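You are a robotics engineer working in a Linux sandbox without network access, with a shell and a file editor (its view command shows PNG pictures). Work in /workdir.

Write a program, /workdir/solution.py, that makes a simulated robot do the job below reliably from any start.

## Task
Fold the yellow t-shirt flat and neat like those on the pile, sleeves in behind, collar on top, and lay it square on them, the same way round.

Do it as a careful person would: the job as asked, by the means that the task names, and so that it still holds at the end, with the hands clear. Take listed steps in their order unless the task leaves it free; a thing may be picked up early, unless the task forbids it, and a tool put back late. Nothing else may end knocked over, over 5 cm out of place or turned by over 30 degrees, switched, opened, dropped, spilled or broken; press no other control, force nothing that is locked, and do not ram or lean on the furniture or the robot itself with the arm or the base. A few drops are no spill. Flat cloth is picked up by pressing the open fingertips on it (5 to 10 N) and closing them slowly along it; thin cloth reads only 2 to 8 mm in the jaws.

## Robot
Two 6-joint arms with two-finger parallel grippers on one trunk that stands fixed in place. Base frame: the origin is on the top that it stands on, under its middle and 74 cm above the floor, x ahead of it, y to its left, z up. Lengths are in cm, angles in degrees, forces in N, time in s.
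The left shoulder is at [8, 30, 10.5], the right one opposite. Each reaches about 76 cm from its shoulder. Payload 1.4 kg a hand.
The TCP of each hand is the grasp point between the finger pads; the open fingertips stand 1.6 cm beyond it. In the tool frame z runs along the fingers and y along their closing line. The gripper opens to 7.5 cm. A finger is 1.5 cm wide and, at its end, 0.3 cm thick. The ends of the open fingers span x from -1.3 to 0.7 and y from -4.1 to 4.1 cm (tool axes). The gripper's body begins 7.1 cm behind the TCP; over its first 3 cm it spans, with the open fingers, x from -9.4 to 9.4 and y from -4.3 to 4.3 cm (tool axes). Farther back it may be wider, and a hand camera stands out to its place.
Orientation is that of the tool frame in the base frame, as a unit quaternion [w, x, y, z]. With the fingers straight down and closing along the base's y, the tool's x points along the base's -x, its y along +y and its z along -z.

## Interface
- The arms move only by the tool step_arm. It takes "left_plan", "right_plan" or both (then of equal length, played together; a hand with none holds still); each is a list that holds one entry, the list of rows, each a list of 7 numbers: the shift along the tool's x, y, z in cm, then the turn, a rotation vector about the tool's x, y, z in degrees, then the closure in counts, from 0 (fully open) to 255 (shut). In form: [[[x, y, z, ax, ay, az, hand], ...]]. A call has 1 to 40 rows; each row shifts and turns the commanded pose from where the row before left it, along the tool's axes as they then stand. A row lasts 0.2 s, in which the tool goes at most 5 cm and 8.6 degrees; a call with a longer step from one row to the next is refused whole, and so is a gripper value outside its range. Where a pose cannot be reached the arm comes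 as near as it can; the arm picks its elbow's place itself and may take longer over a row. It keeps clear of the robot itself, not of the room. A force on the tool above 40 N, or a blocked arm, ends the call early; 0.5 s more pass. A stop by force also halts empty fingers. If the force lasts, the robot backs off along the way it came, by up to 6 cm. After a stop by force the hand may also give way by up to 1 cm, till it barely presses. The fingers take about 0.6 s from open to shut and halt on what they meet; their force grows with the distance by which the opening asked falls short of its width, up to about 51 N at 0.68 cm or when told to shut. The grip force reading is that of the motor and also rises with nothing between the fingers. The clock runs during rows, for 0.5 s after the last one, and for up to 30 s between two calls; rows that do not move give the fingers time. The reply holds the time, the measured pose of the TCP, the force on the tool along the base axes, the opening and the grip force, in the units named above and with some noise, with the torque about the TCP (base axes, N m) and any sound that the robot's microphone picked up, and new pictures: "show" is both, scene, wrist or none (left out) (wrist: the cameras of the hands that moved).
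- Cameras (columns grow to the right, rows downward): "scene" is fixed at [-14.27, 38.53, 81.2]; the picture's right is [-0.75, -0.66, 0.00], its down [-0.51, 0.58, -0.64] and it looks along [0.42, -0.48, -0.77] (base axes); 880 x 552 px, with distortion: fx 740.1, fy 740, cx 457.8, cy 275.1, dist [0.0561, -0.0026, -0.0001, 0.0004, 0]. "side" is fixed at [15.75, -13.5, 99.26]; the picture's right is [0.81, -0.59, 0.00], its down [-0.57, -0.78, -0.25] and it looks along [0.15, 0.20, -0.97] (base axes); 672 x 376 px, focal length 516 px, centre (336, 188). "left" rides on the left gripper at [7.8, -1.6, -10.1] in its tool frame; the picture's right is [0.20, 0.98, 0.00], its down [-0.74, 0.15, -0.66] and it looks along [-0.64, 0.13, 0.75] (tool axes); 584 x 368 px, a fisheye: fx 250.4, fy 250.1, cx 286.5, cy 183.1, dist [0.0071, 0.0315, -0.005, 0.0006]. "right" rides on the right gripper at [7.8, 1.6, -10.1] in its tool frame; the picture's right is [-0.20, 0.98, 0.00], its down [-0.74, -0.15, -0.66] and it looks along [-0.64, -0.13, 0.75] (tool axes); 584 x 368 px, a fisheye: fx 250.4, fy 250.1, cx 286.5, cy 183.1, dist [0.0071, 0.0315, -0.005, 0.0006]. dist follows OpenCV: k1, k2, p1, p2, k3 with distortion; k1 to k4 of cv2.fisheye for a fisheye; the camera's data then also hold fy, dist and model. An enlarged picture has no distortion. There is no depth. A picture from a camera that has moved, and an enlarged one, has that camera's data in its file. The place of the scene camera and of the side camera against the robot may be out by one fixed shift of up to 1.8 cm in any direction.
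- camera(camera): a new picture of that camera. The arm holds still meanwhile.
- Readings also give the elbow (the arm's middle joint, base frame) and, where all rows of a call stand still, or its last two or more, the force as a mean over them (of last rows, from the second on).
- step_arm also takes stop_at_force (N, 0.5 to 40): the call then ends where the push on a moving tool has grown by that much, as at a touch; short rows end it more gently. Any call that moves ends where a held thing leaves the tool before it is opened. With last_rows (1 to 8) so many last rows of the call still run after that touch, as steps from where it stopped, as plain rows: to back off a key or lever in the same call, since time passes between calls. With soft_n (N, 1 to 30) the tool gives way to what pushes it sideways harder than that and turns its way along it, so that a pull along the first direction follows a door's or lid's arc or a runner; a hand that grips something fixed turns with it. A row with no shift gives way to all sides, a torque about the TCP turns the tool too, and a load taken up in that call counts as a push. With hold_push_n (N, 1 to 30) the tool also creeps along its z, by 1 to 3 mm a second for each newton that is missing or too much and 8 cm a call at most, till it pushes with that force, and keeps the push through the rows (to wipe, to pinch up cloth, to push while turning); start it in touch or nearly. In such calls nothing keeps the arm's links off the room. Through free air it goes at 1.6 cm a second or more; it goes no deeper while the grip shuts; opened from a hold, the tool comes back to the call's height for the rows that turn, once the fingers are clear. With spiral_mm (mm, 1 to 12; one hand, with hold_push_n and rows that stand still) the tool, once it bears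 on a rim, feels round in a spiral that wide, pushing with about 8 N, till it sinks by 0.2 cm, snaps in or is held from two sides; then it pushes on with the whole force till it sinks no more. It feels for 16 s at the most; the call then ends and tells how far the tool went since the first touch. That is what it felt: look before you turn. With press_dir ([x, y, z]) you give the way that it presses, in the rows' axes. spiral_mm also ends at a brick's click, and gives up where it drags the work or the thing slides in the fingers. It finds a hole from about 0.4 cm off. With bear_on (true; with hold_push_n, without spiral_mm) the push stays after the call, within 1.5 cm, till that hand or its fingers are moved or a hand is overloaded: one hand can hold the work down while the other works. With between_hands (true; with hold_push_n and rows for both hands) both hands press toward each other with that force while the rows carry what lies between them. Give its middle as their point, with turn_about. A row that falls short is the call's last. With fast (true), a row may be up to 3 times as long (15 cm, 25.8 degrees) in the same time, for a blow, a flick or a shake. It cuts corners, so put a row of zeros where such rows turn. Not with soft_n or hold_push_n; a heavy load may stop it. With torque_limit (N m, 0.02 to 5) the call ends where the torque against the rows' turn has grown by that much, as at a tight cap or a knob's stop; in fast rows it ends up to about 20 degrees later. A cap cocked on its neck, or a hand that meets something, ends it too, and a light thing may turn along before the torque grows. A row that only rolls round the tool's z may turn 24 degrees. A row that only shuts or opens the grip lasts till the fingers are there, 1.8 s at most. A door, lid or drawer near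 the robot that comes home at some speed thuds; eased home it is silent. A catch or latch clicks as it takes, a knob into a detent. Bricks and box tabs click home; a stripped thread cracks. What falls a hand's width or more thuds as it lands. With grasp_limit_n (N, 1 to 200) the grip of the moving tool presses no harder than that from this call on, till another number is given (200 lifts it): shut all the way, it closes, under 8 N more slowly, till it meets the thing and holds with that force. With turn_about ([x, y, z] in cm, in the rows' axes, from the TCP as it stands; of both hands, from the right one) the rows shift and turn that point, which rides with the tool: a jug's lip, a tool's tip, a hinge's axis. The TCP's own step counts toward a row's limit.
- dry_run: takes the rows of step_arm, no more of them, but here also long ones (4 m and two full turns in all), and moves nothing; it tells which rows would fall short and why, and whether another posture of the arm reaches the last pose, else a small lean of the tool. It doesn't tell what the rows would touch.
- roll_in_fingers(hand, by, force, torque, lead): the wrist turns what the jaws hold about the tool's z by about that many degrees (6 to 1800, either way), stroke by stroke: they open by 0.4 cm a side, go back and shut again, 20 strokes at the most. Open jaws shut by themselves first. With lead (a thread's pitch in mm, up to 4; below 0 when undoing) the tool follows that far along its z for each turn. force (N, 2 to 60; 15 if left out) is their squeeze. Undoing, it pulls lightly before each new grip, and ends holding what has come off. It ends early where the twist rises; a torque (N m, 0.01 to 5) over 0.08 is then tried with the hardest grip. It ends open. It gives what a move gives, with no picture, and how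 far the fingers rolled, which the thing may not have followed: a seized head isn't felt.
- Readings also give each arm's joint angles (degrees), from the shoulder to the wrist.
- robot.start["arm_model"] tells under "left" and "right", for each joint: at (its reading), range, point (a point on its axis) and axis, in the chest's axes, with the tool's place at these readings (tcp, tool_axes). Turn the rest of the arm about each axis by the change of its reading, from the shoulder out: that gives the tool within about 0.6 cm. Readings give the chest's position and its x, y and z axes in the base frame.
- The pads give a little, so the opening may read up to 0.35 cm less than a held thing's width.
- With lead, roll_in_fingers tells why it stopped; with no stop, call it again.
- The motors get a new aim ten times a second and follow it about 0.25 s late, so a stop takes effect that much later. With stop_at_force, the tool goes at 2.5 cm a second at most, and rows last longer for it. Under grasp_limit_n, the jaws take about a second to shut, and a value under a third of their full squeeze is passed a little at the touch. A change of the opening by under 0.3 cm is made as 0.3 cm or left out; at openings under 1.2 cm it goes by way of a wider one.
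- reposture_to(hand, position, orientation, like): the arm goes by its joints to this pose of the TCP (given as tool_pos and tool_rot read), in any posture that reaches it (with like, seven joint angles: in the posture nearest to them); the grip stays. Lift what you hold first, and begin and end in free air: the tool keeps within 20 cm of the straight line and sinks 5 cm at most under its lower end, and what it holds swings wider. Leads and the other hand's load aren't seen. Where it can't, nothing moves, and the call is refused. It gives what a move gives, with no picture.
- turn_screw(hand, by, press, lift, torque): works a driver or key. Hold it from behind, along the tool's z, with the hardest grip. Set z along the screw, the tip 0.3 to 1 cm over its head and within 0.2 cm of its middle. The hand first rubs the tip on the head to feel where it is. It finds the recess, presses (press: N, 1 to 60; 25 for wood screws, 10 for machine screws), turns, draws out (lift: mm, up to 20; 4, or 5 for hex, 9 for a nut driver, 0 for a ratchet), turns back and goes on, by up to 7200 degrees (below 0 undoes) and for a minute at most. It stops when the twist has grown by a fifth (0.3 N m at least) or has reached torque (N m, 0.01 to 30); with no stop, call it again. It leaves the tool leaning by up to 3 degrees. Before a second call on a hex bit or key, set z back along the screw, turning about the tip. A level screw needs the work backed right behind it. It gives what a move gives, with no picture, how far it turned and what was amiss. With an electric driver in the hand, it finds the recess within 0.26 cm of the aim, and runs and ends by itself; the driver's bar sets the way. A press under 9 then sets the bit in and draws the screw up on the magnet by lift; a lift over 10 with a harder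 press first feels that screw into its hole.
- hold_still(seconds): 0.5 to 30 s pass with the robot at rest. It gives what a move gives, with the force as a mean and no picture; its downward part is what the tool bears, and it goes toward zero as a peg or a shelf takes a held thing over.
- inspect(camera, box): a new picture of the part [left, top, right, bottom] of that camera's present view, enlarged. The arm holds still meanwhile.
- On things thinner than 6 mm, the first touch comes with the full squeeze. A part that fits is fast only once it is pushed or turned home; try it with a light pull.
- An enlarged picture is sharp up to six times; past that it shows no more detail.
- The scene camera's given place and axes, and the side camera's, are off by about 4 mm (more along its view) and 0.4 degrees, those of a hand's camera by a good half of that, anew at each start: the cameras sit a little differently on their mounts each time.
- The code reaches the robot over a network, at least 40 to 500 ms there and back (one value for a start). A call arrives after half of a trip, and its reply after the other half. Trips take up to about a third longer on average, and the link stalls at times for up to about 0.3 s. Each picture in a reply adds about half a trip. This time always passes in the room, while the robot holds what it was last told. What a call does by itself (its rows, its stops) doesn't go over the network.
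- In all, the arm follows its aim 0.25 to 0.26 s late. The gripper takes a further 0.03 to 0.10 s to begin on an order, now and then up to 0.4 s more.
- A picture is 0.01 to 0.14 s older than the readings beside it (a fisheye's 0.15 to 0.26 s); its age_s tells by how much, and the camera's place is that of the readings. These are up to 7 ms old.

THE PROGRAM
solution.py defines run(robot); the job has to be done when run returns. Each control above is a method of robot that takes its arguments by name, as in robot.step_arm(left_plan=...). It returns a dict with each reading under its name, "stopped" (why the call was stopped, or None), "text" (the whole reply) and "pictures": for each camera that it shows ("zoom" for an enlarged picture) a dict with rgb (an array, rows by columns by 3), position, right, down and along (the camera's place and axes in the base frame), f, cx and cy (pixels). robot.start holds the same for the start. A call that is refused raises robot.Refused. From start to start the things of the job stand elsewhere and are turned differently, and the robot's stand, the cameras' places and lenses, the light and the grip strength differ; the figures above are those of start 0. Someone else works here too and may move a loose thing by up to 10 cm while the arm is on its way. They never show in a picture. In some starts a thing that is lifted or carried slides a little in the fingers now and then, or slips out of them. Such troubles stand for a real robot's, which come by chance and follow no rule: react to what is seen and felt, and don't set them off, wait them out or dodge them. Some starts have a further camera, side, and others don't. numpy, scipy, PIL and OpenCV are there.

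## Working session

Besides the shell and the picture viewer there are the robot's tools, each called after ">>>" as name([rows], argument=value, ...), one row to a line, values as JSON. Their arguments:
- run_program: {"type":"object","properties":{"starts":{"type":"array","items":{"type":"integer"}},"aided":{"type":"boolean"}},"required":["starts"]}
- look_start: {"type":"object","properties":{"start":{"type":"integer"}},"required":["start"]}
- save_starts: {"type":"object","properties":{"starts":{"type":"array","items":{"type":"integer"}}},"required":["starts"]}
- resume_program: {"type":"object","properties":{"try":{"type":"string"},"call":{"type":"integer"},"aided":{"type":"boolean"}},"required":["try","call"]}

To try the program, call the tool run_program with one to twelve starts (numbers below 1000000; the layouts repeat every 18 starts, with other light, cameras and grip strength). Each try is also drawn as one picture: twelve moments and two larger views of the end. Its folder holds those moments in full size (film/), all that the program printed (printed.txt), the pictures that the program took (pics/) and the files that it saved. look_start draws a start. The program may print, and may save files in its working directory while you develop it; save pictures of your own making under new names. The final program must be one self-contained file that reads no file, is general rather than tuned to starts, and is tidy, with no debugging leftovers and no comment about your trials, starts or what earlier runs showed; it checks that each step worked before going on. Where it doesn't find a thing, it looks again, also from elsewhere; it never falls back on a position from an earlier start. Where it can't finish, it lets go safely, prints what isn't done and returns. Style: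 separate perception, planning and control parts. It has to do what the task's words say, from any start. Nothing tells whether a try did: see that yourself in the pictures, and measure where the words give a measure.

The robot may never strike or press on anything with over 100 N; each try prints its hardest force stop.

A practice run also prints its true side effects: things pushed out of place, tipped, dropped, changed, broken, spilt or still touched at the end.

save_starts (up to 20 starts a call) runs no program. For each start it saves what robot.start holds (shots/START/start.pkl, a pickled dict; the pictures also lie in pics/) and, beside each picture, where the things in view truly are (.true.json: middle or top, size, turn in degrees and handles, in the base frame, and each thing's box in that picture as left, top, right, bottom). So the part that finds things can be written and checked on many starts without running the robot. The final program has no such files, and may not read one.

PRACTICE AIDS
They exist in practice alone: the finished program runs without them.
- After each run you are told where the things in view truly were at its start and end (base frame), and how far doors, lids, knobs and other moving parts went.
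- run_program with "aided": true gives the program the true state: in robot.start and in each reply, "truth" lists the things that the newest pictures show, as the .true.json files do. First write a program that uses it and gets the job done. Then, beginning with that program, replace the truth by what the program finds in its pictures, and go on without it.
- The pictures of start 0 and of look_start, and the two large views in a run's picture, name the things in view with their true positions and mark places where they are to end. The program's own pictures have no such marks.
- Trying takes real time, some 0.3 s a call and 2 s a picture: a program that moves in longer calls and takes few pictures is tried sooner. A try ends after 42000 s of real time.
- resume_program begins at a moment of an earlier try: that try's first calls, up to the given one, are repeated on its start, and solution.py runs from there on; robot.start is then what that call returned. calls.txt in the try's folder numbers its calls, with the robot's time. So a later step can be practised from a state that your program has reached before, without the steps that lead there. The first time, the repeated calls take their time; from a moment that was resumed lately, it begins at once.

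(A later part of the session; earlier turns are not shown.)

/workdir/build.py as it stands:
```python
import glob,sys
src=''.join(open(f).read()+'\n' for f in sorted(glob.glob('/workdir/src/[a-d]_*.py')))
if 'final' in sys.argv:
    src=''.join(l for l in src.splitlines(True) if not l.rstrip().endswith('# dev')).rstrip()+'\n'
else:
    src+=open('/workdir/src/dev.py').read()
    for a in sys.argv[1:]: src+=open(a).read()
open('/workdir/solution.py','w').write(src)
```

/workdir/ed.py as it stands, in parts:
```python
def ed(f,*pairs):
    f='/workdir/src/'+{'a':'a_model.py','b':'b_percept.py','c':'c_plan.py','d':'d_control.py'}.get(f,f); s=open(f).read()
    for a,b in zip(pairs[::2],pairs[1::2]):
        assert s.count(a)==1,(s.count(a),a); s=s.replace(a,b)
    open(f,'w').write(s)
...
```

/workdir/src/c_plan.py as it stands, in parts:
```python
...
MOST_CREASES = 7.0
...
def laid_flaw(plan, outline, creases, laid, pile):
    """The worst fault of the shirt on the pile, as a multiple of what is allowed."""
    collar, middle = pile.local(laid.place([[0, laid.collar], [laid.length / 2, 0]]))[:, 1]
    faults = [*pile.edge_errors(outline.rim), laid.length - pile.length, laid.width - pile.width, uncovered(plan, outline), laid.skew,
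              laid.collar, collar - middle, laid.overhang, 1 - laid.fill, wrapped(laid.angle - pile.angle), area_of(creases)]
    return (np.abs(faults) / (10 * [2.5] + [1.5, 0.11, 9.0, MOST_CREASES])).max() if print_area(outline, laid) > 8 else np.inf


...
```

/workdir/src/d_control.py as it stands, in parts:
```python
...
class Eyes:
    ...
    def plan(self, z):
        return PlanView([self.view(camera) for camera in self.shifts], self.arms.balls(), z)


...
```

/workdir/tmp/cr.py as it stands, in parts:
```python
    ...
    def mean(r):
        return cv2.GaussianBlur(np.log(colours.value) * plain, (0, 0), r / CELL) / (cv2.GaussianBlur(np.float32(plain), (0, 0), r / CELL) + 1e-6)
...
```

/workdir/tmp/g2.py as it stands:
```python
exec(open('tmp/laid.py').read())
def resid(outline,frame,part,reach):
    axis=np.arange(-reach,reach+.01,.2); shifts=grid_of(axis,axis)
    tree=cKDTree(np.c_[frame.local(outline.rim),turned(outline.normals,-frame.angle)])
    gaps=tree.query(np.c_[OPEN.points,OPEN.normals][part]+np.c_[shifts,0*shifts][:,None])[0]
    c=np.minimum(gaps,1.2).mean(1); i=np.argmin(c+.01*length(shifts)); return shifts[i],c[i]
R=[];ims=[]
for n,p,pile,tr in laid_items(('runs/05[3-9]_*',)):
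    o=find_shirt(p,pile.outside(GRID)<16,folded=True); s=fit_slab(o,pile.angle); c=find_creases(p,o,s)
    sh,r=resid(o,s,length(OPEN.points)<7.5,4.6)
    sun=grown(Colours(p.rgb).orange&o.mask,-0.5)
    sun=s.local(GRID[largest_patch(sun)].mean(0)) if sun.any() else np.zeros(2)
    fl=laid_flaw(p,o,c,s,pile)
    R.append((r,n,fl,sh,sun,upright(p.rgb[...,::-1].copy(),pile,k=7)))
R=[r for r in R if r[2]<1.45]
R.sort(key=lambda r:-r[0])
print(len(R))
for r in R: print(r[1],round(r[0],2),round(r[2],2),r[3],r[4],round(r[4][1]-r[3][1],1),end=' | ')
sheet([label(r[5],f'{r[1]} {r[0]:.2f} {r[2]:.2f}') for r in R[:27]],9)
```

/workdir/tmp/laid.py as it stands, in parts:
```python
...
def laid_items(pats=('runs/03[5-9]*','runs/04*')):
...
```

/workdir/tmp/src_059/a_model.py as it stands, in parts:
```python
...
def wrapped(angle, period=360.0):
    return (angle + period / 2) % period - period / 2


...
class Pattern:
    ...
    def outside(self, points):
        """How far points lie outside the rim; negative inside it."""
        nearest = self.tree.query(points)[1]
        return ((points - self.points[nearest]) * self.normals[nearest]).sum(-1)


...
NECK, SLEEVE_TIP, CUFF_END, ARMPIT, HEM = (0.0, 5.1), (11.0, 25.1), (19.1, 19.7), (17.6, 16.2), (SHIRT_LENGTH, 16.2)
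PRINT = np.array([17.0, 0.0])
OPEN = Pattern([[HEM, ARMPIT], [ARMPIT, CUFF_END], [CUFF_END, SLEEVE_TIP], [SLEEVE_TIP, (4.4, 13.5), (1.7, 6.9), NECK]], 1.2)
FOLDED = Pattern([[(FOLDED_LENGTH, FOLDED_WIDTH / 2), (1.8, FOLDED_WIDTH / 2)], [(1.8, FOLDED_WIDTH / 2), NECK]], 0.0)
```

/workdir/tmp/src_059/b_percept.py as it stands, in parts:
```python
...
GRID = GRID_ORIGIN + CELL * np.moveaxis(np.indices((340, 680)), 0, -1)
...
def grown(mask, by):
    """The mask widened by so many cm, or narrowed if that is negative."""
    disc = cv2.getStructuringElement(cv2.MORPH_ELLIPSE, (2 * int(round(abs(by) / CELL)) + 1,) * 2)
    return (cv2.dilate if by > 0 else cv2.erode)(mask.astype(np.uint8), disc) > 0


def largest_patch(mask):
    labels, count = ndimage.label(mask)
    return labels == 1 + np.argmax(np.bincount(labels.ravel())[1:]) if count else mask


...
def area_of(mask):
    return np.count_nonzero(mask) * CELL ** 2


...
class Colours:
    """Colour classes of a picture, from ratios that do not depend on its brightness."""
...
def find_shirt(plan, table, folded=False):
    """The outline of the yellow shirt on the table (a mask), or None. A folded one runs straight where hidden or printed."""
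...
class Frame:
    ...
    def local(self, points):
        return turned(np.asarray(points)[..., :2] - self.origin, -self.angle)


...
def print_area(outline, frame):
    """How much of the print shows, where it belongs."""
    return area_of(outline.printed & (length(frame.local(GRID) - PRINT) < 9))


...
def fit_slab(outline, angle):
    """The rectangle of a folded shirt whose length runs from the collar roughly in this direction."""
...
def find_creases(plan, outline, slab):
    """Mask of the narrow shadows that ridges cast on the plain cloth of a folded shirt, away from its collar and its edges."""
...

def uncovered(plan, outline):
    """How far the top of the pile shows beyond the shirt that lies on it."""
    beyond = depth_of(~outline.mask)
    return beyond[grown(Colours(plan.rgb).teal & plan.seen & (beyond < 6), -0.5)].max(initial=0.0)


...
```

```bash
cd /workdir && sed -n 330,660p src/d_control.py; cat src/dev.py
```

```text
            under = {hand: inside.raised(table + 0.2)}
            self.arms.move(Leg({hand: start.raised(table + 0.2)}, 4), Leg(under, 6), Leg(under), Leg({hand: shut}, seconds=0.8), Leg({hand: shut}))
            if self.arms.width(hand) > ALL_LAYERS - 0.15:
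                break
            log("NOTE shallow", self.arms.width(hand))  # dev
            start = inside
        self._check_grip([hand])
        peek(self, hand, "shut")  # dev
        return table

    def turn_over(self, turnover, packet, aside):
        """Turns the packet over onto the pile, and returns where that now stands. A deeper bite leaves less cloth behind the hand."""
        hand, arc = turnover.hand, partial(turnover.arc, packet, up=max(self._scoop(turnover, packet), 0))
        aside -= turnover.way * np.clip(11 * (self.arms.width(hand) - ALL_LAYERS), -1.6, 1.2)
        for aims in arc(aside)[1:3]:
            self.arms.move(*(Leg({hand: aim}, 11) for aim in aims))
            self._check_grip([hand])
            peek(self, hand, "stands" if aims[-1].pos[2] > 9 else "down")  # dev
        pile = self.postures.site.pile
        slide = turnover.way * pile_slide(PlanView([self.eyes.view(hand)], [], PILE_RIM_HEIGHT), pile, turnover.way)
        log("NOTE slide", slide)  # dev
        *_, lay, leave = arc(aside + slide)
        self.arms.move(Leg({hand: lay[-1].raised(0.3 * abs(slide))}, 6), *(Leg({hand: aim}, 11, 0.6) for aim in leave))
        self.released = []
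        return Frame(pile.place([0, slide]), pile.angle)

    def stroke(self, stops):
        self.travel(stops[0], after=[Leg(stop, 14) for stop in stops[1:]])

    def put_down(self):
        """After a mishap: lays whatever hangs in the hands in the middle of the table, and clears them."""
        released = self.released
        for _ in range(3):
            try:
                held = [hand for hand in HANDS if self.arms.holds(hand) and self.arms.tip(hand)[2] > 7]
                idle = [hand for hand in HANDS if hand not in held]
                if idle:
                    self._let_go(idle)
                    self.released = released
                if held:
                    centre = self.postures.site.centre
                    aims = {hand: Aim(at_height(centre + [-2, SIDE[hand] * 14], 4.0), SIDE[hand] * -20.0) for hand in held}
                    high = {hand: aim.to(at_height(aim.pos, max(self.arms.tip(hand)[2], 25.0))) for hand, aim in aims.items()}
                    self.arms.move(*self.postures.route(self.arms.aim, high), Leg(aims, 30))
                    self._let_go(held)
                return
            except Interrupted:
                continue


class Job:
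    """The steps of the job. Each looks first, acts only if the shirt lies as it should, and returns the next step."""

    MOST_STEPS = 140
    MOST_WEAR = 15  # Spreading shifts the shirt's front and back against each other, until it hangs from one hand again.

    def __init__(self, robot):
        self.arms = Arms(robot)
        self.eyes = Eyes(robot, self.arms)
        self.edges = find_table(self.eyes.plan(0.0))
        self.postures = Postures(self.arms.chains, Site(self.edges))
        self.moves = Moves(self.arms, self.eyes, self.postures)
        self.rng = np.random.default_rng(0)
        self.pile = self.lookout = self.correction = self.direction = self.packet = self.turnover = None
        self.trim = np.zeros(3)  # Shift and turn, in the pile's frame, against the errors of earlier lays.
        self.fold_trims = {side: np.zeros(2) for side in (1, -1)}  # The same for the ends of either side's first fold.
        self.steps_left = self.MOST_STEPS
        self.repeats = self.misses = self.stalls = self.wear = self.restarts = self.fetches = 0

    def work(self):
        step = self.survey
        step = first_step(self) or step  # dev
        while step:
            if self.steps_left == 0:
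                raise Unfinished("the shirt did not come to lie neatly on the pile")
            self.steps_left -= 1
            log("STEP", step.__name__, self.arms.reading["time"]); check_cap(self, step)  # dev
            try:
                following, self.misses = step(), 0
            except Interrupted:
                log("TROUBLE", sys.exc_info()[1])  # dev
                self.moves.put_down()
                following, self.misses = step, self.misses + 1
            step, self.repeats = following, self.repeats + 1 if following == step else 0

    def _note_pile(self, frame):
        self.pile = Slab(frame.origin, frame.angle)
        self.postures.site = Site(self.edges, self.pile)
        self.arms.reach = self.postures.site.reach

    def _sight_pile(self, guess):
        """Looks for the pile with the hands' cameras, first at a rough placing of it, till one has it in full view."""
        sweep = [Frame(self.arms.chains[hand].foot + 17 * heading(SIDE[hand] * bearing), SIDE[hand] * bearing)
                 for bearing in (55, 15, 100, -30) for hand in HANDS]
        tries = 0
        while guess or sweep:
            guess = guess or sweep.pop(0)
            self.lookout = self.postures.lookout(self.eyes.on_hands, Slab(guess.origin, guess.angle))
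            view = self.moves.look_down(self.lookout)
            plan = PlanView([view], [], PILE_RIM_HEIGHT)
            found = find_pile(plan)
            if found: keep_pile(plan, found)  # dev
            if found and found.fit.mean() > 0.4 and on_grid(plan.seen, found.place(FOLDED.points)).mean() > 0.95 - 0.1 * tries:
                return view, found
            guess, tries = (found, tries + 1) if tries < 3 else (None, 0)
        raise Unfinished("the pile was not found")

    def _locate_pile(self, guess):
        """Notes where the pile lies for the fingers, how the view from the lookout has to be corrected, and how far the top surely goes."""
        view, found = self._sight_pile(guess)
        self._note_pile(found)
        for _ in range(2):
            guess = self.pile
            plan = PlanView([self.moves.look_from(self.postures.close_look(guess, PILE_RIM_HEIGHT))], [], PILE_RIM_HEIGHT)
            self._note_pile(relocate(guess, pile_outline(plan)) or guess)
            keep_pile(plan, self.pile)  # dev
            if length(self.pile.middle() - guess.middle()) < 2:
                break
        self.correction = camera_error(view, self.pile)
        log("NOTE correction", self.correction)  # dev
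        _, right, left = find_table(PlanView([view.corrected(self.correction)], [], 0.0))
        self.edges = self.edges[0], min(self.edges[1], right + 5), max(self.edges[2], left - 5)
        self._note_pile(self.pile)
        log("NOTE flanks", self.postures.site.flanks, right, left)  # dev
        self.moves.rest()

    def _find_shirt(self, z):
        """The shirt's outline. Where the fixed cameras show too little of it, the hands' cameras look too."""
        site, plan = self.postures.site, self.eyes.plan(z)
        outline = find_shirt(plan, site.table)
        places = [self.pile.middle(), site.centre, site.centre + [-5, 35], site.centre - [5, 35]]
        while places and (outline is None or outline.sure.mean() < 0.6):
            if outline:
                places.sort(key=lambda place: length(outline.rim[~outline.sure] - place).mean())
            plan.add(self.moves.look_down(self.postures.lookout(self.eyes.on_hands, self.pile.moved(places.pop(0), 90.0))), [])
            self.moves.rest()
            outline = find_shirt(plan, site.table)
        if outline is None or outline.sure.sum() < 20:
            raise Unfinished("the yellow shirt was not found on the table")
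        self.plan = plan  # dev
        return outline

    def _sight_packet(self, guess):
        """The packet, located in the same way as the pile, if it lies near this guess; else None."""
        for _ in range(2):
            plan = PlanView([self.moves.look_from(self.postures.close_look(guess, PACKET_RIM_HEIGHT))], [], PACKET_RIM_HEIGHT)
            found = relocate(guess, find_shirt(plan, guess.outside(GRID) < 10))
            keep(plan, find_shirt(plan, guess.outside(GRID) < 10), slab=found, text="close", also=guess, box=around(np.clip(guess.middle(), (-1, -66), (46, 66)))); local_truth()  # dev
            if found is None or length(found.middle() - guess.middle()) < 3:
                break
            guess = found
        return found

    def _passes(self, flaw):
        """Whether to go on with work of this flaw. The demand eases with each new beginning, and ends when no other is possible."""
        log("NOTE flaw", round(float(flaw), 2))  # dev
        return flaw <= (1 + 0.15 * self.restarts if self.steps_left > 14 else 3)

    def _begin_anew(self):
        self.restarts, self.wear = self.restarts + 1, np.inf
        self.moves.rest()
        return self.open_up

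    def _drag_out(self, aims):
        self.moves.drag_out(aims)
        self.stalls = self.wear = 0

    def _shove(self, stages, staying=None):
        """Slides the shirt on the table by the hands' aims before and after, if there are any. Tells whether that was done."""
        if not stages or self.repeats > 5:
            return False
        self.moves.shove(*({hand: self.postures.pressing(hand, aim) for hand, aim in aims.items()} for aims in stages))
        self.direction += np.mean([end.yaw - stages[0][hand].yaw for hand, end in stages[1].items()])
        if staying not in stages[0]:
            self.moves.rest(list(stages[0]))
        return True

    def survey(self):
        """Finds the table's edges and the pile."""
        self.moves.rest()
        self.edges = find_table(self.eyes.plan(0.0))
        self._locate_pile(find_pile(self.eyes.plan(PILE_RIM_HEIGHT))
                          or find_pile(PlanView([self.eyes.view(hand) for hand in HANDS], [], PILE_RIM_HEIGHT)))
        log("site", self.postures.site.front, self.postures.site.lane, self.pile)  # dev
        return self.open_up

    def open_up(self):
        """One move toward a shirt that lies open. The last one lays it face down, with its near side folded onto its back."""
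        outline = self._find_shirt(0.4)
        site, match, depth = self.postures.site, recognise(outline), min(3.0 + self.misses, 5.0)
        note = f" {match and round(match.score)} A{area_of(outline.mask):.0f} P{area_of(outline.printed):.0f} w{self.wear} t{self.arms.reading['time']:.0f}"  # dev
        line = open_fold_line(outline, match, site, self.fold_trims) if match and self.misses < 3 and self.wear < self.MOST_WEAR + 4 else None
        inset = min(1.9 + 0.5 * max(self.misses, self.moves.thin_grips), 2.9)
        aims = line is not None and self.postures.share(line_grasps(line, inset))
        if aims:
            keep(self.plan, outline, match, line_grasps(line, inset), "fold" + note)  # dev
            across = (aims["left"].pos - aims["right"].pos)[:2]
            flap_ahead = (line[0] - match.place(OPEN.middle)) @ turned(across, -90) > 0
            self.moves.spread(aims, taut=True)
            self.direction, self.stalls, self.wear = 90.0 * np.sign(across @ heading(match.angle)), 0, self.wear + 2
            return self.fold_far_side if flap_ahead and print_area(outline, match) > 2.5 else self.open_up
        self.stalls, choices = self.stalls + 1 if match else 0, []
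        if self.wear >= self.MOST_WEAR:
            self.moves.released = []
        if match:
            pick = sleeve_grasps if self.wear >= self.MOST_WEAR else side_grasps if self.stalls % 3 else shoulder_grasps
            choices = pick(outline, match, site, depth)
        tag = pick.__name__[:-7] if choices else "corner"  # dev
        chance = partial(self.rng.normal, 0, np.clip(0.5 * (self.repeats - 7), 0.5, 4))
        choices += corner_grasps(outline, site, self.moves.released, depth, chance)
        possible = list(itertools.islice(filter(None, map(self.postures.share, choices)), max(self.misses, 1)))
        aims = possible[-1] if possible else plan_fetch(self.postures, outline, self.pile)
        if not aims:
            raise Unfinished("the yellow shirt lies out of reach")
        keep(self.plan, outline, match, [Grasp(a.pos[:2], a.yaw + 90, a.gap) for a in aims.values()], tag + note)  # dev
        if len(aims) == 2:
            self.moves.spread(aims)
            self.wear += 3 if match else 1
        else:
            self._drag_out(aims)
        return self.open_up

    def fold_far_side(self):
        """Folds the far side and sleeve onto the shirt's back, which leaves a strip."""
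        outline = self._find_shirt(0.4)
        match = recognise(outline)
        keep(self.plan, outline, match, text="first")  # dev
        if not match or abs(wrapped(match.angle - self.direction)) > 30 or print_area(outline, match) > 2.5:
            return self.open_up
        errors, flaw = near_side_faults(outline, match, self.postures.site)
        if self.repeats == 0:
            self.fold_trims[far_side(match)] = np.clip(self.fold_trims[far_side(match)] - 0.6 * errors, -1.5, 1.5)
        if not self._passes(flaw):
            return self.open_up
        goal = place_for_side_flip(match, self.postures.site)
        log("NOTE tip", match.place(np.array(SLEEVE_TIP) * [1, far_side(match)]), match.angle, goal)  # dev
        if goal:
            return self.fold_far_side if self._shove(plan_slide(self.postures, match, goal, 6.0)) else self.open_up
        flip = self.misses < 3 and self._passes(far_side_flaw(match)) and plan_side_flip(self.postures, outline, match)
        if not flip:
            return self.open_up
        self.moves.flip(flip, outline, match)
        return self.fold_hem

    def fold_hem(self):
        """Folds the strip's hem onto its shoulders, which leaves a packet."""
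        outline = self._find_shirt(1.0)
        strip = fit_slab(outline, self.direction)
        keep(self.plan, outline, slab=strip, text="strip")  # dev
        if self.misses > 3 or not self._passes(strip.flaw(SHIRT_LENGTH, PACKET_WIDTH, self.postures.site.fold_shift())):
            return self._begin_anew()
        flip = plan_hem_flip(self.postures, outline, strip)
        if flip:
            self.moves.flip(flip, outline, strip)
            return self.check_packet
        goal = place_for_hem_flip(self.postures, outline, strip)
        return self.fold_hem if self._shove(goal and plan_slide(self.postures, strip, goal, 4.0)) else self._begin_anew()

    def check_packet(self):
        """Checks the packet's shape, and looks at the pile again, since it may have been moved."""
        self.moves.rest()
        outline = self._find_shirt(PACKET_RIM_HEIGHT)
        self.packet = fit_slab(outline, self.direction)
        keep(self.plan, outline, slab=self.packet, text="packet")  # dev
        if self.pile.outside(self.packet.middle()) < 0:
            return self.check_pile
        flaw = self.packet.flaw(PACKET_LENGTH, PACKET_WIDTH, self.postures.site.fold_shift())
        if not self._passes(flaw) or print_area(outline, self.packet) > 20:
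            return self._begin_anew()
        self._locate_pile(self.pile)
        self.turnover = plan_turnover(self.postures, self.trim[0], self.trim[2])
        if self.turnover is None:
            raise Unfinished("the shirt is folded, but there is no room beside the pile to turn it onto it")
        log("NOTE turnover", (self.turnover.roll, self.turnover.slant, self.turnover.skew, self.turnover.offset))  # dev
        return self.carry

    def carry(self):
        """Slides the packet beside the pile, turns it face up and lays it on the pile."""
        packet = self.packet if self.repeats == 0 else self.misses < 3 and self._sight_packet(self.packet)
        if not packet:
            return self.check_packet
        berth, self.packet, self.direction = self.turnover.berth(packet), packet, packet.angle
        log("NOTE berth", berth.local(packet.middle()) - [packet.length / 2, 0], wrapped(packet.angle - berth.angle))  # dev
        if self.repeats and berth.distance(packet) < 1.4 + 0.3 * self.repeats:
            self._note_pile(self.moves.turn_over(self.turnover, packet, self.trim[1]))
            return self.check_pile
        self.packet, stages = plan_carry(self.postures, packet, berth)
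        return self.carry if self._shove(stages, self.turnover.hand) else self._begin_anew()

    def check_pile(self):
        """Smooths the shirt on the pile, checks that it lies neat and square, and takes it off again if not. None ends the job."""
        view = self.moves.look_down(self.lookout).corrected(self.correction)
        plan = PlanView([view], [], PILE_HEIGHT + PACKET_RIM_HEIGHT)
        outline = find_shirt(plan, self.pile.outside(GRID) < 16, folded=True)
        if outline is None:
            return self._begin_anew()
        self._note_pile(moved_pile(PlanView([view], [], PILE_RIM_HEIGHT), self.pile) or self.pile)
        laid = fit_slab(outline, self.pile.angle)
        creases = find_creases(plan, outline, laid)
        flaw = laid_flaw(plan, outline, creases, laid, self.pile)
        keep_laid(plan, outline, laid, self.pile); log("NOTE edges", self.pile.edge_errors(outline.rim), "creases", area_of(creases), "flaw", round(flaw, 2)); peek(self.moves, *self.lookout, "laid")  # dev
        strokes = self.pile.distance(laid) < 3.3 and plan_strokes(self.postures, laid, creases, self.repeats)
        if strokes:
            self.moves.stroke(strokes)
            return self.check_pile
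        if flaw <= min(1 + 0.1 * self.fetches, 1.2):
            return None
        aims = self.steps_left > 45 and plan_fetch(self.postures, outline, self.pile)
        if not aims:
            raise Unfinished("the shirt lies on the pile, but not neat and square")
        if self.misses == 0:
            error = np.r_[self.pile.local(laid.middle()) - FOLDED.middle, wrapped(laid.angle - self.pile.angle)]
            self.trim, self.fetches = np.clip(self.trim - 0.5 * error, (-2, -2, -6), (2, 2, 6)), self.fetches + 1
        check_cap(self, self.open_up, 0)  # dev
        self._drag_out(aims)
        return self.open_up


def run(robot):
    cv2.setNumThreads(1)
    log_truth(robot.start)  # dev
    job = Job(robot)
    try:
        job.work()
    except Unfinished as reason:
        print(f"Not done: {reason}.")
        job.moves.put_down()

import time, os, sys
_log = None
def log(*a):
    global _log
    _log = _log or open("log.txt", "w")
    np.set_printoptions(precision=1, suppress=True, linewidth=200)
    print(*a, file=_log, flush=True)
TRUTH = {}
PILE = {}
CAP, REDO = 90000, True
_p = [0]
def log_picture(camera, reply):
    _p[0] += 1
    log(f"      picture {_p[0]} {camera} t={reply.get('time')}")
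def true_pile():
    a = PILE["yaw"] - 90
    return Slab(np.array(PILE["centre"][:2]) - FOLDED_LENGTH / 2 * heading(a), a)
def around(p, r=18):
    c = np.rint(p); return (c[0] - r, c[0] + r, c[1] - r, c[1] + r)
def keep_pile(plan, m):
    text = f"pile {m.score:.0f} {m.fit.mean():.2f}" if hasattr(m, "fit") else "pile"
    if PILE: t = true_pile(); text += f" {t.local(m.place(FOLDED.middle)) - FOLDED.middle} {wrapped(m.angle - t.angle):.1f}"
    keep(plan, None, m if hasattr(m, "fit") else None, also=None if hasattr(m, "fit") else m, text=text, box=around(np.clip(m.place(FOLDED.middle), (-1, -66), (46, 66))))
def keep_laid(plan, outline, slab, ref):
    keep(plan, outline, slab=slab, text=f"laid {ref.local(slab.middle()) - [ref.length / 2, 0]} {wrapped(slab.angle - ref.angle):.0f} P{print_area(outline, slab):.0f}", box=around(ref.middle(), 20), k=4, also=ref)
    local_truth()
def check_cap(job, step, cap=None):
    if step == job.open_up and job.arms.reading["time"] > (CAP if cap is None or REDO else cap): raise Unfinished("cap")
def local_truth():
    if PILE:
        t = true_pile(); log("   ON PILE", t.local(np.array(TRUTH["own_corners"] + [TRUTH["neck"]])).round(1).tolist(), {k: v for k, v in TRUTH.items() if k not in ("name", "own_corners", "neck", "box")})
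def log_truth(r):
    for t in r.get("truth", []):
        if "teal" in t["name"] and (t["centre"], t["yaw"]) != (PILE.get("centre"), PILE.get("yaw")):
            PILE.update(t); log("      truth pile", t["centre"], t["yaw"])
    t = [t for t in r.get("truth", []) if t["name"].startswith("yellow")]
    if t and t[0].get("own_corners") != TRUTH.get("own_corners"):
        TRUTH.update(t[0])
        log("      truth", t[0].get("own_corners"), "neck", t[0].get("neck"), "open", t[0].get("lies_open"), "top", t[0].get("top_z"))
def sketch(plan, outline=None, match=None, grasps=(), text="", box=(2, 54, -36, 36), k=2, truth=None, slab=None, also=None):
    i0, i1 = [int((v - GRID_ORIGIN[0]) / CELL) for v in box[:2]]; j0, j1 = [int((v - GRID_ORIGIN[1]) / CELL) for v in box[2:]]
    im = cv2.resize(plan.rgb[i0:i1 + 1, j0:j1 + 1][::-1, ::-1, ::-1].copy(), None, fx=k, fy=k, interpolation=cv2.INTER_CUBIC)
    px = lambda p: (int(round((box[3] - p[1]) / CELL * k + k / 2)), int(round((box[1] - p[0]) / CELL * k + k / 2)))
    if outline is not None:
        for p, s in zip(outline.rim[::2], outline.sure[::2]): cv2.circle(im, px(p), 0, (255, 255, 255) if s else (0, 0, 255), -1)
    if match is not None:
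        for p, f in zip(match.place((OPEN if len(match.fit) == len(OPEN.points) else FOLDED).points), match.fit): cv2.circle(im, px(p), 2 if f > .5 else 1, (0, 255, 0) if f > .5 else (255, 0, 255), -1)
    if slab is not None:
        cv2.polylines(im, [np.array([px(p) for p in slab.place(np.array([[0, -.5], [1, -.5], [1, .5], [0, .5]]) * [slab.length, slab.width])])], True, (255, 0, 255), 1)
        text += f" {slab.length:.1f}x{slab.width:.1f} tp{slab.taper:.1f} sk{slab.skew:.1f} ov{slab.overhang:.1f} f{slab.fill:.2f} c{slab.collar:.1f}"
        log("   slab", slab.origin, round(float(slab.angle), 1), text)
    if also is not None:
        cv2.polylines(im, [np.array([px(p) for p in also.place(np.array([[0, -.5], [1, -.5], [1, .5], [0, .5]]) * [also.length, also.width])])], True, (0, 255, 0), 1)
    for g in grasps:
        d = heading(g.closing) * g.gap / 2
        cv2.line(im, px(g.point - d), px(g.point + d), (0, 0, 255), 2)
    truth = truth or TRUTH
    if truth.get("own_corners"):
        for n, p in zip("hhssn", truth["own_corners"] + [truth["neck"]]): cv2.putText(im, n, (px(p)[0] - 4, px(p)[1] + 4), 0, .5, (0, 0, 0), 1)
    cv2.putText(im, text, (4, im.shape[0] - 8), 0, .55, (0, 0, 0), 3); cv2.putText(im, text, (4, im.shape[0] - 8), 0, .55, (255, 255, 255), 1)
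    return im
_n = [0]
def keep(plan, outline=None, match=None, grasps=(), text="", **k):
    _n[0] += 1
    cv2.imwrite(f"s{_n[0]:02d}.jpg", sketch(plan, outline, match, grasps, text, **k))
    np.savez_compressed(f"s{_n[0]:02d}.npz", rgb=plan.rgb, seen=plan.seen, truth=np.array(TRUTH["own_corners"] + [TRUTH["neck"]] if TRUTH.get("own_corners") else []))
    log(f"== s{_n[0]:02d}", text, [(g.point, round(float(g.closing)), g.gap) for g in grasps])
def first_step(job): return None
def start_number():
    try: return int(os.getcwd().split("start")[-1].split("_")[0])
    except ValueError: return 0
_s = [0]
def peek(moves, hand, tag):
    return log('== h', 0, tag, 'tip', moves.arms.tip(hand), moves.arms.width(hand))
    im = moves.eyes.view(hand).rgb[..., ::-1].copy(); cv2.putText(im, tag, (6, 360), 0, .7, (0, 0, 255), 2)
    _s[0] += 1; cv2.imwrite(f"h{_s[0]:02d}.jpg", im); log("== h", _s[0], tag, "tip", moves.arms.tip(hand), moves.arms.width(hand))
```

```bash
cd /workdir && cat tmp/laid.py && PYTHONPATH=. python tmp/g2.py 2>&1 | tr '|' '\n' | awk '{print $NF, $1, $2, $3, $4}' | sort -n | awk '{printf "%s ; ", $0}' | cut -c1-6000; sed -n 62,150p src/b_percept.py
```

```text
exec(open('devlib.py').read())
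import re
class PV: pass
def laid_items(pats=('runs/03[5-9]*','runs/04*')):
    for d in sorted(sum((glob.glob(p) for p in pats),[])):
        if not os.path.exists(d+'/log.txt'): continue
        L=open(d+'/log.txt').read().split('\n')
        for i,l in enumerate(L):
            m=re.match(r'== (s\d+) laid \[\s*(\S+)\s+(\S+?)\s*\] (\S+)',l)
            if not m: continue
            v=list(map(float,re.findall(r'-?\d+\.?\d*',L[i-1]))); s=Slab(np.array(v[:2]),v[2],v[7],v[8])
            ang=s.angle-float(m[4]); pile=Slab(np.zeros(2),0).moved(s.middle()-turned([float(m[2]),float(m[3])],ang),ang)
            z=np.load(f'{d}/{m[1]}.npz'); p=PV(); p.rgb,p.seen,p.z=z['rgb'],z['seen'],5.8
            yield d[5:].replace('_start','/')+m[1],p,pile,L[i+1]
def upright(img,pile,k=8,r=(16,14)):
    g=np.stack(np.meshgrid(np.arange(-r[0],r[0],1/k),np.arange(-r[1],r[1],1/k),indexing='ij'),-1)+FOLDED.middle
    c=((pile.place(g)-GRID_ORIGIN)/CELL).astype(np.float32)
    return cv2.remap(img,c[...,1],c[...,0],cv2.INTER_CUBIC)
def sheet(ims,cols,f='tmp/a.jpg'):
    ims=ims+[0*ims[0]]*(-len(ims)%cols)
    cv2.imwrite(f,np.vstack([np.hstack(ims[i:i+cols]) for i in range(0,len(ims),cols)]))
def label(im,t,y=12): cv2.putText(im,t,(2,y),0,.42,(0,0,0),3); cv2.putText(im,t,(2,y),0,.42,(255,255,255),1); return im
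if __name__=='__main__' and sys.argv[0].endswith('laid.py'):
    ims=[label(upright(p.rgb[...,::-1].copy(),pile),n) for n,p,pile,_ in laid_items()]
    print(len(ims)); sheet(ims,8)
'cv2' ModuleNotFoundError: No module named ; <module> File "/workdir/tmp/g2.py", line 1, ; <module> File "<string>", line 1, ; <module> File "<string>", line 1, ; exec(open('tmp/laid.py').read()) exec(open('tmp/laid.py').read())    ; last): Traceback (most recent call ; ~~~~^^^^^^^^^^^^^^^^^^^^^^^^^^^^ ~~~~^^^^^^^^^^^^^^^^^^^^^^^^^^^^    ; 
    def __init__(self, rgb):
        r, g, b = np.moveaxis(cv2.GaussianBlur(rgb.astype(np.float32), (0, 0), 0.7) + 4, -1, 0)
        self.value = np.maximum(np.maximum(r, g), b)
        self.yellow = (b < 0.58 * g) & (g > 0.62 * r) & (g < 1.06 * r) & (r > 35)
        self.warm = (b < 0.85 * g) & (g > 0.55 * r) & (g < 1.1 * r) & (r > 30)
        self.orange = (g < 0.58 * r) & (b < 0.5 * r) & (r > 60)
        self.teal = (r < 0.65 * g) & (b < 1.14 * g) & (b > 0.72 * g) & (g > 30)
        self.blue = (b > 1.08 * g) & (g > 1.08 * r) & (b > 1.27 * r) & (b > 35)
        self.pale = (b > 0.78 * g) & (r > 0.85 * b) & (g > 0.8 * r)


def camera_shift(view):
    """How far a fixed camera truly stands from its given place, judged by the dark plates under the arms."""
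    points, normals = [], []
    for side in (1, -1):
        for x in np.arange(PLATE_X[0] + 0.6, PLATE_X[1] - 0.5, 0.4):
            points += [(x, side * PLATE_Y[0]), (x, side * PLATE_Y[1])]
            normals += [(0, -side), (0, side)]
        for y in np.r_[PLATE_Y[0] + np.arange(0.6, 7, 0.6), PLATE_Y[1] - np.arange(0.6, 7, 0.6)]:
            points += [(PLATE_X[0], side * y), (PLATE_X[1], side * y)]
            normals += [(-1, 0), (1, 0)]
    points, normals = at_height(points, 0.2), at_height(normals, 0.0)
    rgb = view.rgb.astype(np.float32)
    blue = cv2.GaussianBlur(np.maximum(rgb[..., 2] - rgb[..., 0], 0), (0, 0), 0.7)
    dark = cv2.GaussianBlur((rgb.max(-1) < 110).astype(np.float32), (0, 0), 0.7)
    best = np.zeros(3)
    for span, step, gap in ((3.0, 0.5, 0.5), (0.6, 0.15, 0.25)):
        axis = np.arange(-span, span + 1e-6, step)
        shifts = best + grid_of(axis, axis, axis)
        inner = view.project(points - gap * normals - shifts[:, None])
        outer = view.project(points + gap * normals - shifts[:, None])
        score = (np.maximum(sampled(blue, outer) - sampled(blue, inner), 0) * sampled(dark, inner)).sum(1)
        best = shifts[np.argmax(score / max(score.max(), 1) - 0.004 * (shifts ** 2).sum(1))]
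    return best


def unblocked(view, balls):
    """Picture mask that is 1 where none of the balls (x, y, z, radius) or the stand is in the way."""
    mask = view.clear.copy()
    stand = [(x - POLE_LEAN * z, y, z, 0.8 * radius) for x, y, top, radius in POSTS for z in np.arange(0, top + 1, 2.0)]
    for *centre, radius in [*balls, *stand]:
        depth = (centre - view.pos) @ view.axes[2]
        if depth > 1:
            pixel = view.project(centre)
            cv2.circle(mask, (int(pixel[0]), int(pixel[1])), int((radius + 0.7) * view.focal[0] / depth), 0, -1)
    return mask


class PlanView:
    """The table from straight above, put together from several pictures; earlier ones take precedence."""

    def __init__(self, views, balls, z=0.4):
        self.rgb = np.zeros(GRID.shape[:2] + (3,), np.uint8)
        self.seen = np.zeros(GRID.shape[:2], bool)
        self.z = z
        for view in views:
            self.add(view, balls)

    def add(self, view, balls):
        pixels = view.project(at_height(GRID, self.z))
        new = (sampled(unblocked(view, balls), pixels) > 0.99) & ~self.seen
        self.rgb[new] = sampled(balanced(view.rgb), pixels)[new]
        self.seen |= new


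def find_table(plan):
    """Front edge (x), right edge and left edge (y) of the blue top, as far as it is seen."""
    top = grown(grown(Colours(plan.rgb).blue & plan.seen, -1.5), 1.5)
    top &= largest_patch(grown(top, 12))
    edges = []
    for axis, way in ((0, 1), (1, -1), (1, 1)):
        ends = np.where(top, way * GRID[..., axis], -np.inf).max(axis)
        edges.append(way * np.sort(ends)[-int(8 / CELL)])
    return edges


@dataclass
class Outline:
    """The shirt from above: its region, its rim (anticlockwise, in steps of RIM_STEP, at height z) and its print."""
    mask: np.ndarray
    rim: np.ndarray
    normals: np.ndarray
    sure: np.ndarray
    printed: np.ndarray
    z: float

    def corners(self, reach=3.0):
        """Indices of the rim's outward corners, with the angle and the inward direction along the whole rim."""
        count = int(reach / RIM_STEP)
```

```bash
cd /workdir && echo $PYTHONPATH; python tmp/g2.py 2>&1 | tr '|' '\n' | awk '{print $NF, $1, $2, $3}' | sort -n | awk '{printf "%s ; ", $0}' | cut -c1-6000
```

```text
     ; 2.2 053/343s30 0.3 1.05 ; 2.3 053/343s31 0.38 1.03 ; 2.4 059/432s19 0.38 0.89 ; 2.5 053/343s32 0.37 1.03 ; 2.6 058/414s35 0.37 0.97 ; 2.7 059/432s20 0.37 0.75 ; 2.7 059/433s22 0.36 0.6 ; 2.8 053/353s22 0.34 1.05 ; 2.8 053/353s23 0.33 1.03 ; 2.8 053/353s24 0.34 1.02 ; 2.8 059/434s35 0.24 0.69 ; 2.9 053/343s33 0.38 0.85 ; 2.9 059/440s66 0.31 1.21 ; 3.0 058/406s21 0.34 0.94 ; 3.0 058/415s28 0.27 0.83 ; 3.0 058/417s25 0.39 0.95 ; 3.0 059/434s36 0.26 0.57 ; 3.1 057/411s22 0.38 1.18 ; 3.1 058/415s29 0.29 0.81 ; 3.1 059/433s23 0.37 0.67 ; 3.1 059/440s67 0.29 1.15 ; 3.2 053/346s23 0.31 0.92 ; 3.3 053/344s27 0.43 0.74 ; 3.3 058/406s22 0.33 1.02 ; 3.3 058/417s24 0.4 0.92 ; 3.3 059/437s25 0.54 0.99 ; 3.4 053/345s29 0.35 0.82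 ; 3.4 057/411s23 0.36 0.74 ; 3.4 058/415s27 0.27 1.24 ; 3.4 058/421s46 0.63 1.24 ; 3.4 058/425s25 0.32 1.28 ; 3.4 058/425s26 0.32 0.44 ; 3.4 059/437s26 0.54 0.91 ; 3.4 059/438s19 0.33 1.02 ; 3.5 053/346s24 0.31 0.73 ; 3.5 056/369s01 0.51 0.96 ; 3.5 057/409s40 0.26 1.27 ; 3.5 058/405s39 0.5 0.89 ; 3.6 058/405s40 0.44 0.78 ; 3.6 058/427s40 0.28 0.69 ; 3.6 059/440s97 0.29 1.02 ; 3.7 053/345s30 0.34 0.7 ; 3.7 053/345s31 0.34 0.6 ; 3.7 057/409s41 0.25 1.29 ; 3.7 058/422s22 0.3 1.4 ; 3.7 059/436s23 0.37 0.81 ; 3.7 059/441s59 0.32 0.94 ; 3.8 053/342s44 0.54 1.11 ; 3.8 058/427s41 0.3 0.74 ; 3.8 059/438s20 0.34 0.87 ; 3.9 053/344s28 0.43 0.79 ; 3.9 058/422s23 0.3 0.79 ; 3.9 059/437s27 0.53 0.88 ; 4.0 056/369s02 0.47 0.83 ; 4.0 057/407s53 0.29 0.74 ; 4.0 057/407s54 0.29 0.78 ; 4.0 058/421s47 0.53 0.79 ; 4.0 058/422s24 0.34 0.8 ; 4.0 059/440s40 0.34 0.96 ; 4.1 053/347s27 0.42 0.91 ; 4.1 059/436s24 0.35 0.75 ; 4.1 059/440s41 0.3 1.05 ; 4.1 059/440s98 0.33 0.62 ; 4.2 053/353s48 0.39 0.89 ; 4.2 053/353s49 0.39 0.83 ; 4.2 053/353s50 0.38 0.86 ; 4.2 057/407s24 0.43 0.9 ; 4.2 057/407s25 0.45 1.19 ; 4.2 057/407s52 0.31 1.41 ; 4.2 058/412s24 0.42 0.72 ; 4.2 059/436s25 0.37 0.45 ; 4.3 057/403s22 0.46 0.91 ; 4.3 057/404s50 0.28 1.32 ; 4.3 057/410s24 0.23 1.05 ; 4.4 059/435s40 0.29 0.81 ; 4.4 059/439s25 0.53 0.72 ; 4.5 057/400s18 0.29 0.81 ; 4.5 057/401s33 0.29 0.69 ; 4.5 058/412s26 0.41 0.81 ; 4.5 059/431s97 0.4 0.83 ; 4.5 059/439s24 0.56 1.0 ; 4.6 057/404s51 0.27 1.26 ; 4.6 059/431s57 0.39 1.33 ; 4.6 059/435s39 0.3 0.96 ; 4.6 059/441s60 0.32 0.76 ; 4.7 053/347s26 0.42 1.24 ; 4.7 057/400s19 0.29 0.87 ; 4.7 057/402s47 0.32 0.84 ; 4.7 058/412s25 0.43 0.75 ; 4.7 059/430s43 0.31 0.68 ; 4.7 059/431s96 0.42 0.81 ; 4.8 057/401s32 0.29 0.68 ; 4.8 057/403s23 0.48 0.94 ; 4.8 057/410s25 0.23 0.96 ; 4.8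 059/431s59 0.38 1.41 ; 4.9 053/342s43 0.34 0.71 ; 5.0 059/430s44 0.33 0.67 ; 5.1 053/342s42 0.27 0.76 ; 5.2 053/355s38 0.28 0.92 ; 5.2 058/413s24 0.38 1.38 ; 5.3 053/355s39 0.28 0.9 ; 5.3 058/416s22 0.28 1.33 ; 5.3 058/416s23 0.28 0.6 ; 5.5 053/355s37 0.28 0.94 ; 5.5 057/402s48 0.3 0.62 ; 6.4 059/441s33 0.56 1.31 ; 6.7 059/441s32 0.57 1.35 ; 6.7 059/441s34 0.56 1.26 ; 7.1 059/441s35 0.55 0.96 ; 109 109   ; 
```

```bash
cd /workdir && cat ed.py && cat > tmp/e60.py <<'EOF'
from ed import *
ed('a', '''PRINT = np.array([17.0, 0.0])
''', '''PRINT, ORANGE_SPOT_Y = np.array([17.0, 0.0]), 3.9
''')
ed('b', '''def uncovered(plan, outline):''', '''def collar_slip(plan, outline, slab):
    """How far to one side the collar of a folded shirt lies from where its print says it should."""
    spot = largest_patch(grown(Colours(plan.rgb).orange & outline.mask, -0.5))
    return slab.collar + ORANGE_SPOT_Y - slab.local(GRID[spot].mean(0))[1] if spot.any() else 0.0


def uncovered(plan, outline):''')
ed('c', '''              laid.collar, collar - middle, laid.overhang, 1 - laid.fill, wrapped(laid.angle - pile.angle), area_of(creases)]
    return (np.abs(faults) / (10 * [2.5] + [1.5, 0.11, 9.0, MOST_CREASES])).max() if print_area(outline, laid) > 8 else np.inf''',
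'''              laid.collar, collar - middle, collar_slip(plan, outline, laid), laid.overhang, 1 - laid.fill,
              wrapped(laid.angle - pile.angle), area_of(creases)]
    return (np.abs(faults) / (10 * [2.5] + [2.0, 1.5, 0.11, 9.0, MOST_CREASES])).max() if print_area(outline, laid) > 8 else np.inf''')
EOF
python tmp/e60.py && python build.py && for l in 8 9; do timeout 500 python fake.py $l heap,up,first,strip,pack,piled 2>&1 | tail -12 & done; wait
```

```text
def ed(f,*pairs):
    f='/workdir/src/'+{'a':'a_model.py','b':'b_percept.py','c':'c_plan.py','d':'d_control.py'}.get(f,f); s=open(f).read()
    for a,b in zip(pairs[::2],pairs[1::2]):
        assert s.count(a)==1,(s.count(a),a); s=s.replace(a,b)
    open(f,'w').write(s)
def cut(f,a,b,new):
    f='/workdir/src/'+{'a':'a_model.py','b':'b_percept.py','c':'c_plan.py','d':'d_control.py'}.get(f,f); s=open(f).read(); i=s.index(a); j=s.index(b,i) if b else len(s); open(f,'w').write(s[:i]+new+s[j:])
t 25.2 left WALL 59.7
t 25.2 right WALL 59.7
shove left [19. 12. -0.] [16. 11. -0.] 7
shove right [ 18. -15.  -0.] [ 18. -16.  -0.] 7
shove left [26. 11. -0.] [38. 15. -1.] -26
shove right [ 28. -16.  -0.] [ 28. -10.  -0.] -26
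t 68.6 right WALL 59.9
shove left [34. 13. -1.] [38. 23. -1.] 97
shove left [40. 23. -1.] [39. 30. -1.] 45
shove left [37. 28. -1.] [37. 31. -1.] 0
shove left [17. 12. -0.] [15. 16.  0.] -6
shove right [ 18. -15.  -0.] [ 13. -11.  -0.] -6
shove left [25. 16. -0.] [28. 10. -0.] 26
shove right [ 23. -11.  -0.] [ 38. -15.  -1.] 26
shove right [ 31. -13.  -0.] [ 27. -34.  -0.] 80
shove right [ 29. -32.  -0.] [ 22. -32.   0.] -1
```

```bash
cd /workdir && cat > tmp/g3.py <<'EOF'
exec(open('tmp/laid.py').read())
for n,p,pile,tr in laid_items(('runs/059_*',)):
    o=find_shirt(p,pile.outside(GRID)<16,folded=True); s=fit_slab(o,pile.angle); c=find_creases(p,o,s)
    print(n, round(collar_slip(p,o,s),1), round(laid_flaw(p,o,c,s,pile),2), end=' | ')
EOF
python tmp/g3.py; cp -r src tmp/src_060
```

```text
059/430s42 -0.2 1.5 | 059/430s43 -0.8 0.68 | 059/430s44 -1.1 0.67 | 059/431s56 -0.6 3.26 | 059/431s57 -0.7 1.33 | 059/431s58 -0.8 1.46 | 059/431s59 -0.9 1.41 | 059/431s96 -0.8 0.81 | 059/431s97 -0.6 0.83 | 059/432s19 1.5 0.89 | 059/432s20 1.2 0.75 | 059/433s22 1.2 0.62 | 059/433s23 0.8 0.67 | 059/434s35 1.1 0.69 | 059/434s36 0.9 0.57 | 059/435s39 -0.7 0.96 | 059/435s40 -0.5 0.81 | 059/436s23 0.2 0.81 | 059/436s24 -0.2 0.75 | 059/436s25 -0.3 0.45 | 059/437s25 0.6 0.99 | 059/437s26 0.5 0.91 | 059/437s27 0.0 0.88 | 059/438s19 0.5 1.02 | 059/438s20 0.1 0.87 | 059/439s23 -0.7 1.88 | 059/439s24 -0.6 1.0 | 059/439s25 -0.5 0.72 | 059/440s40 -0.1 0.96 | 059/440s41 -0.2 1.05 | 059/440s66 1.0 1.21 | 059/440s67 0.8 1.15 | 059/440s97 0.3 1.02 | 059/440s98 -0.2 0.62 | 059/441s31 5.4 2.79 | 059/441s32 -2.8 1.41 | 059/441s33 -2.5 1.31 | 059/441s34 -2.8 1.41 | 059/441s35 -3.2 1.59 | 059/441s36 0.0 3.01 | 059/441s58 1.9 4.86 | 059/441s59 0.2 0.94 | 059/441s60 -0.7 0.76 | 
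```

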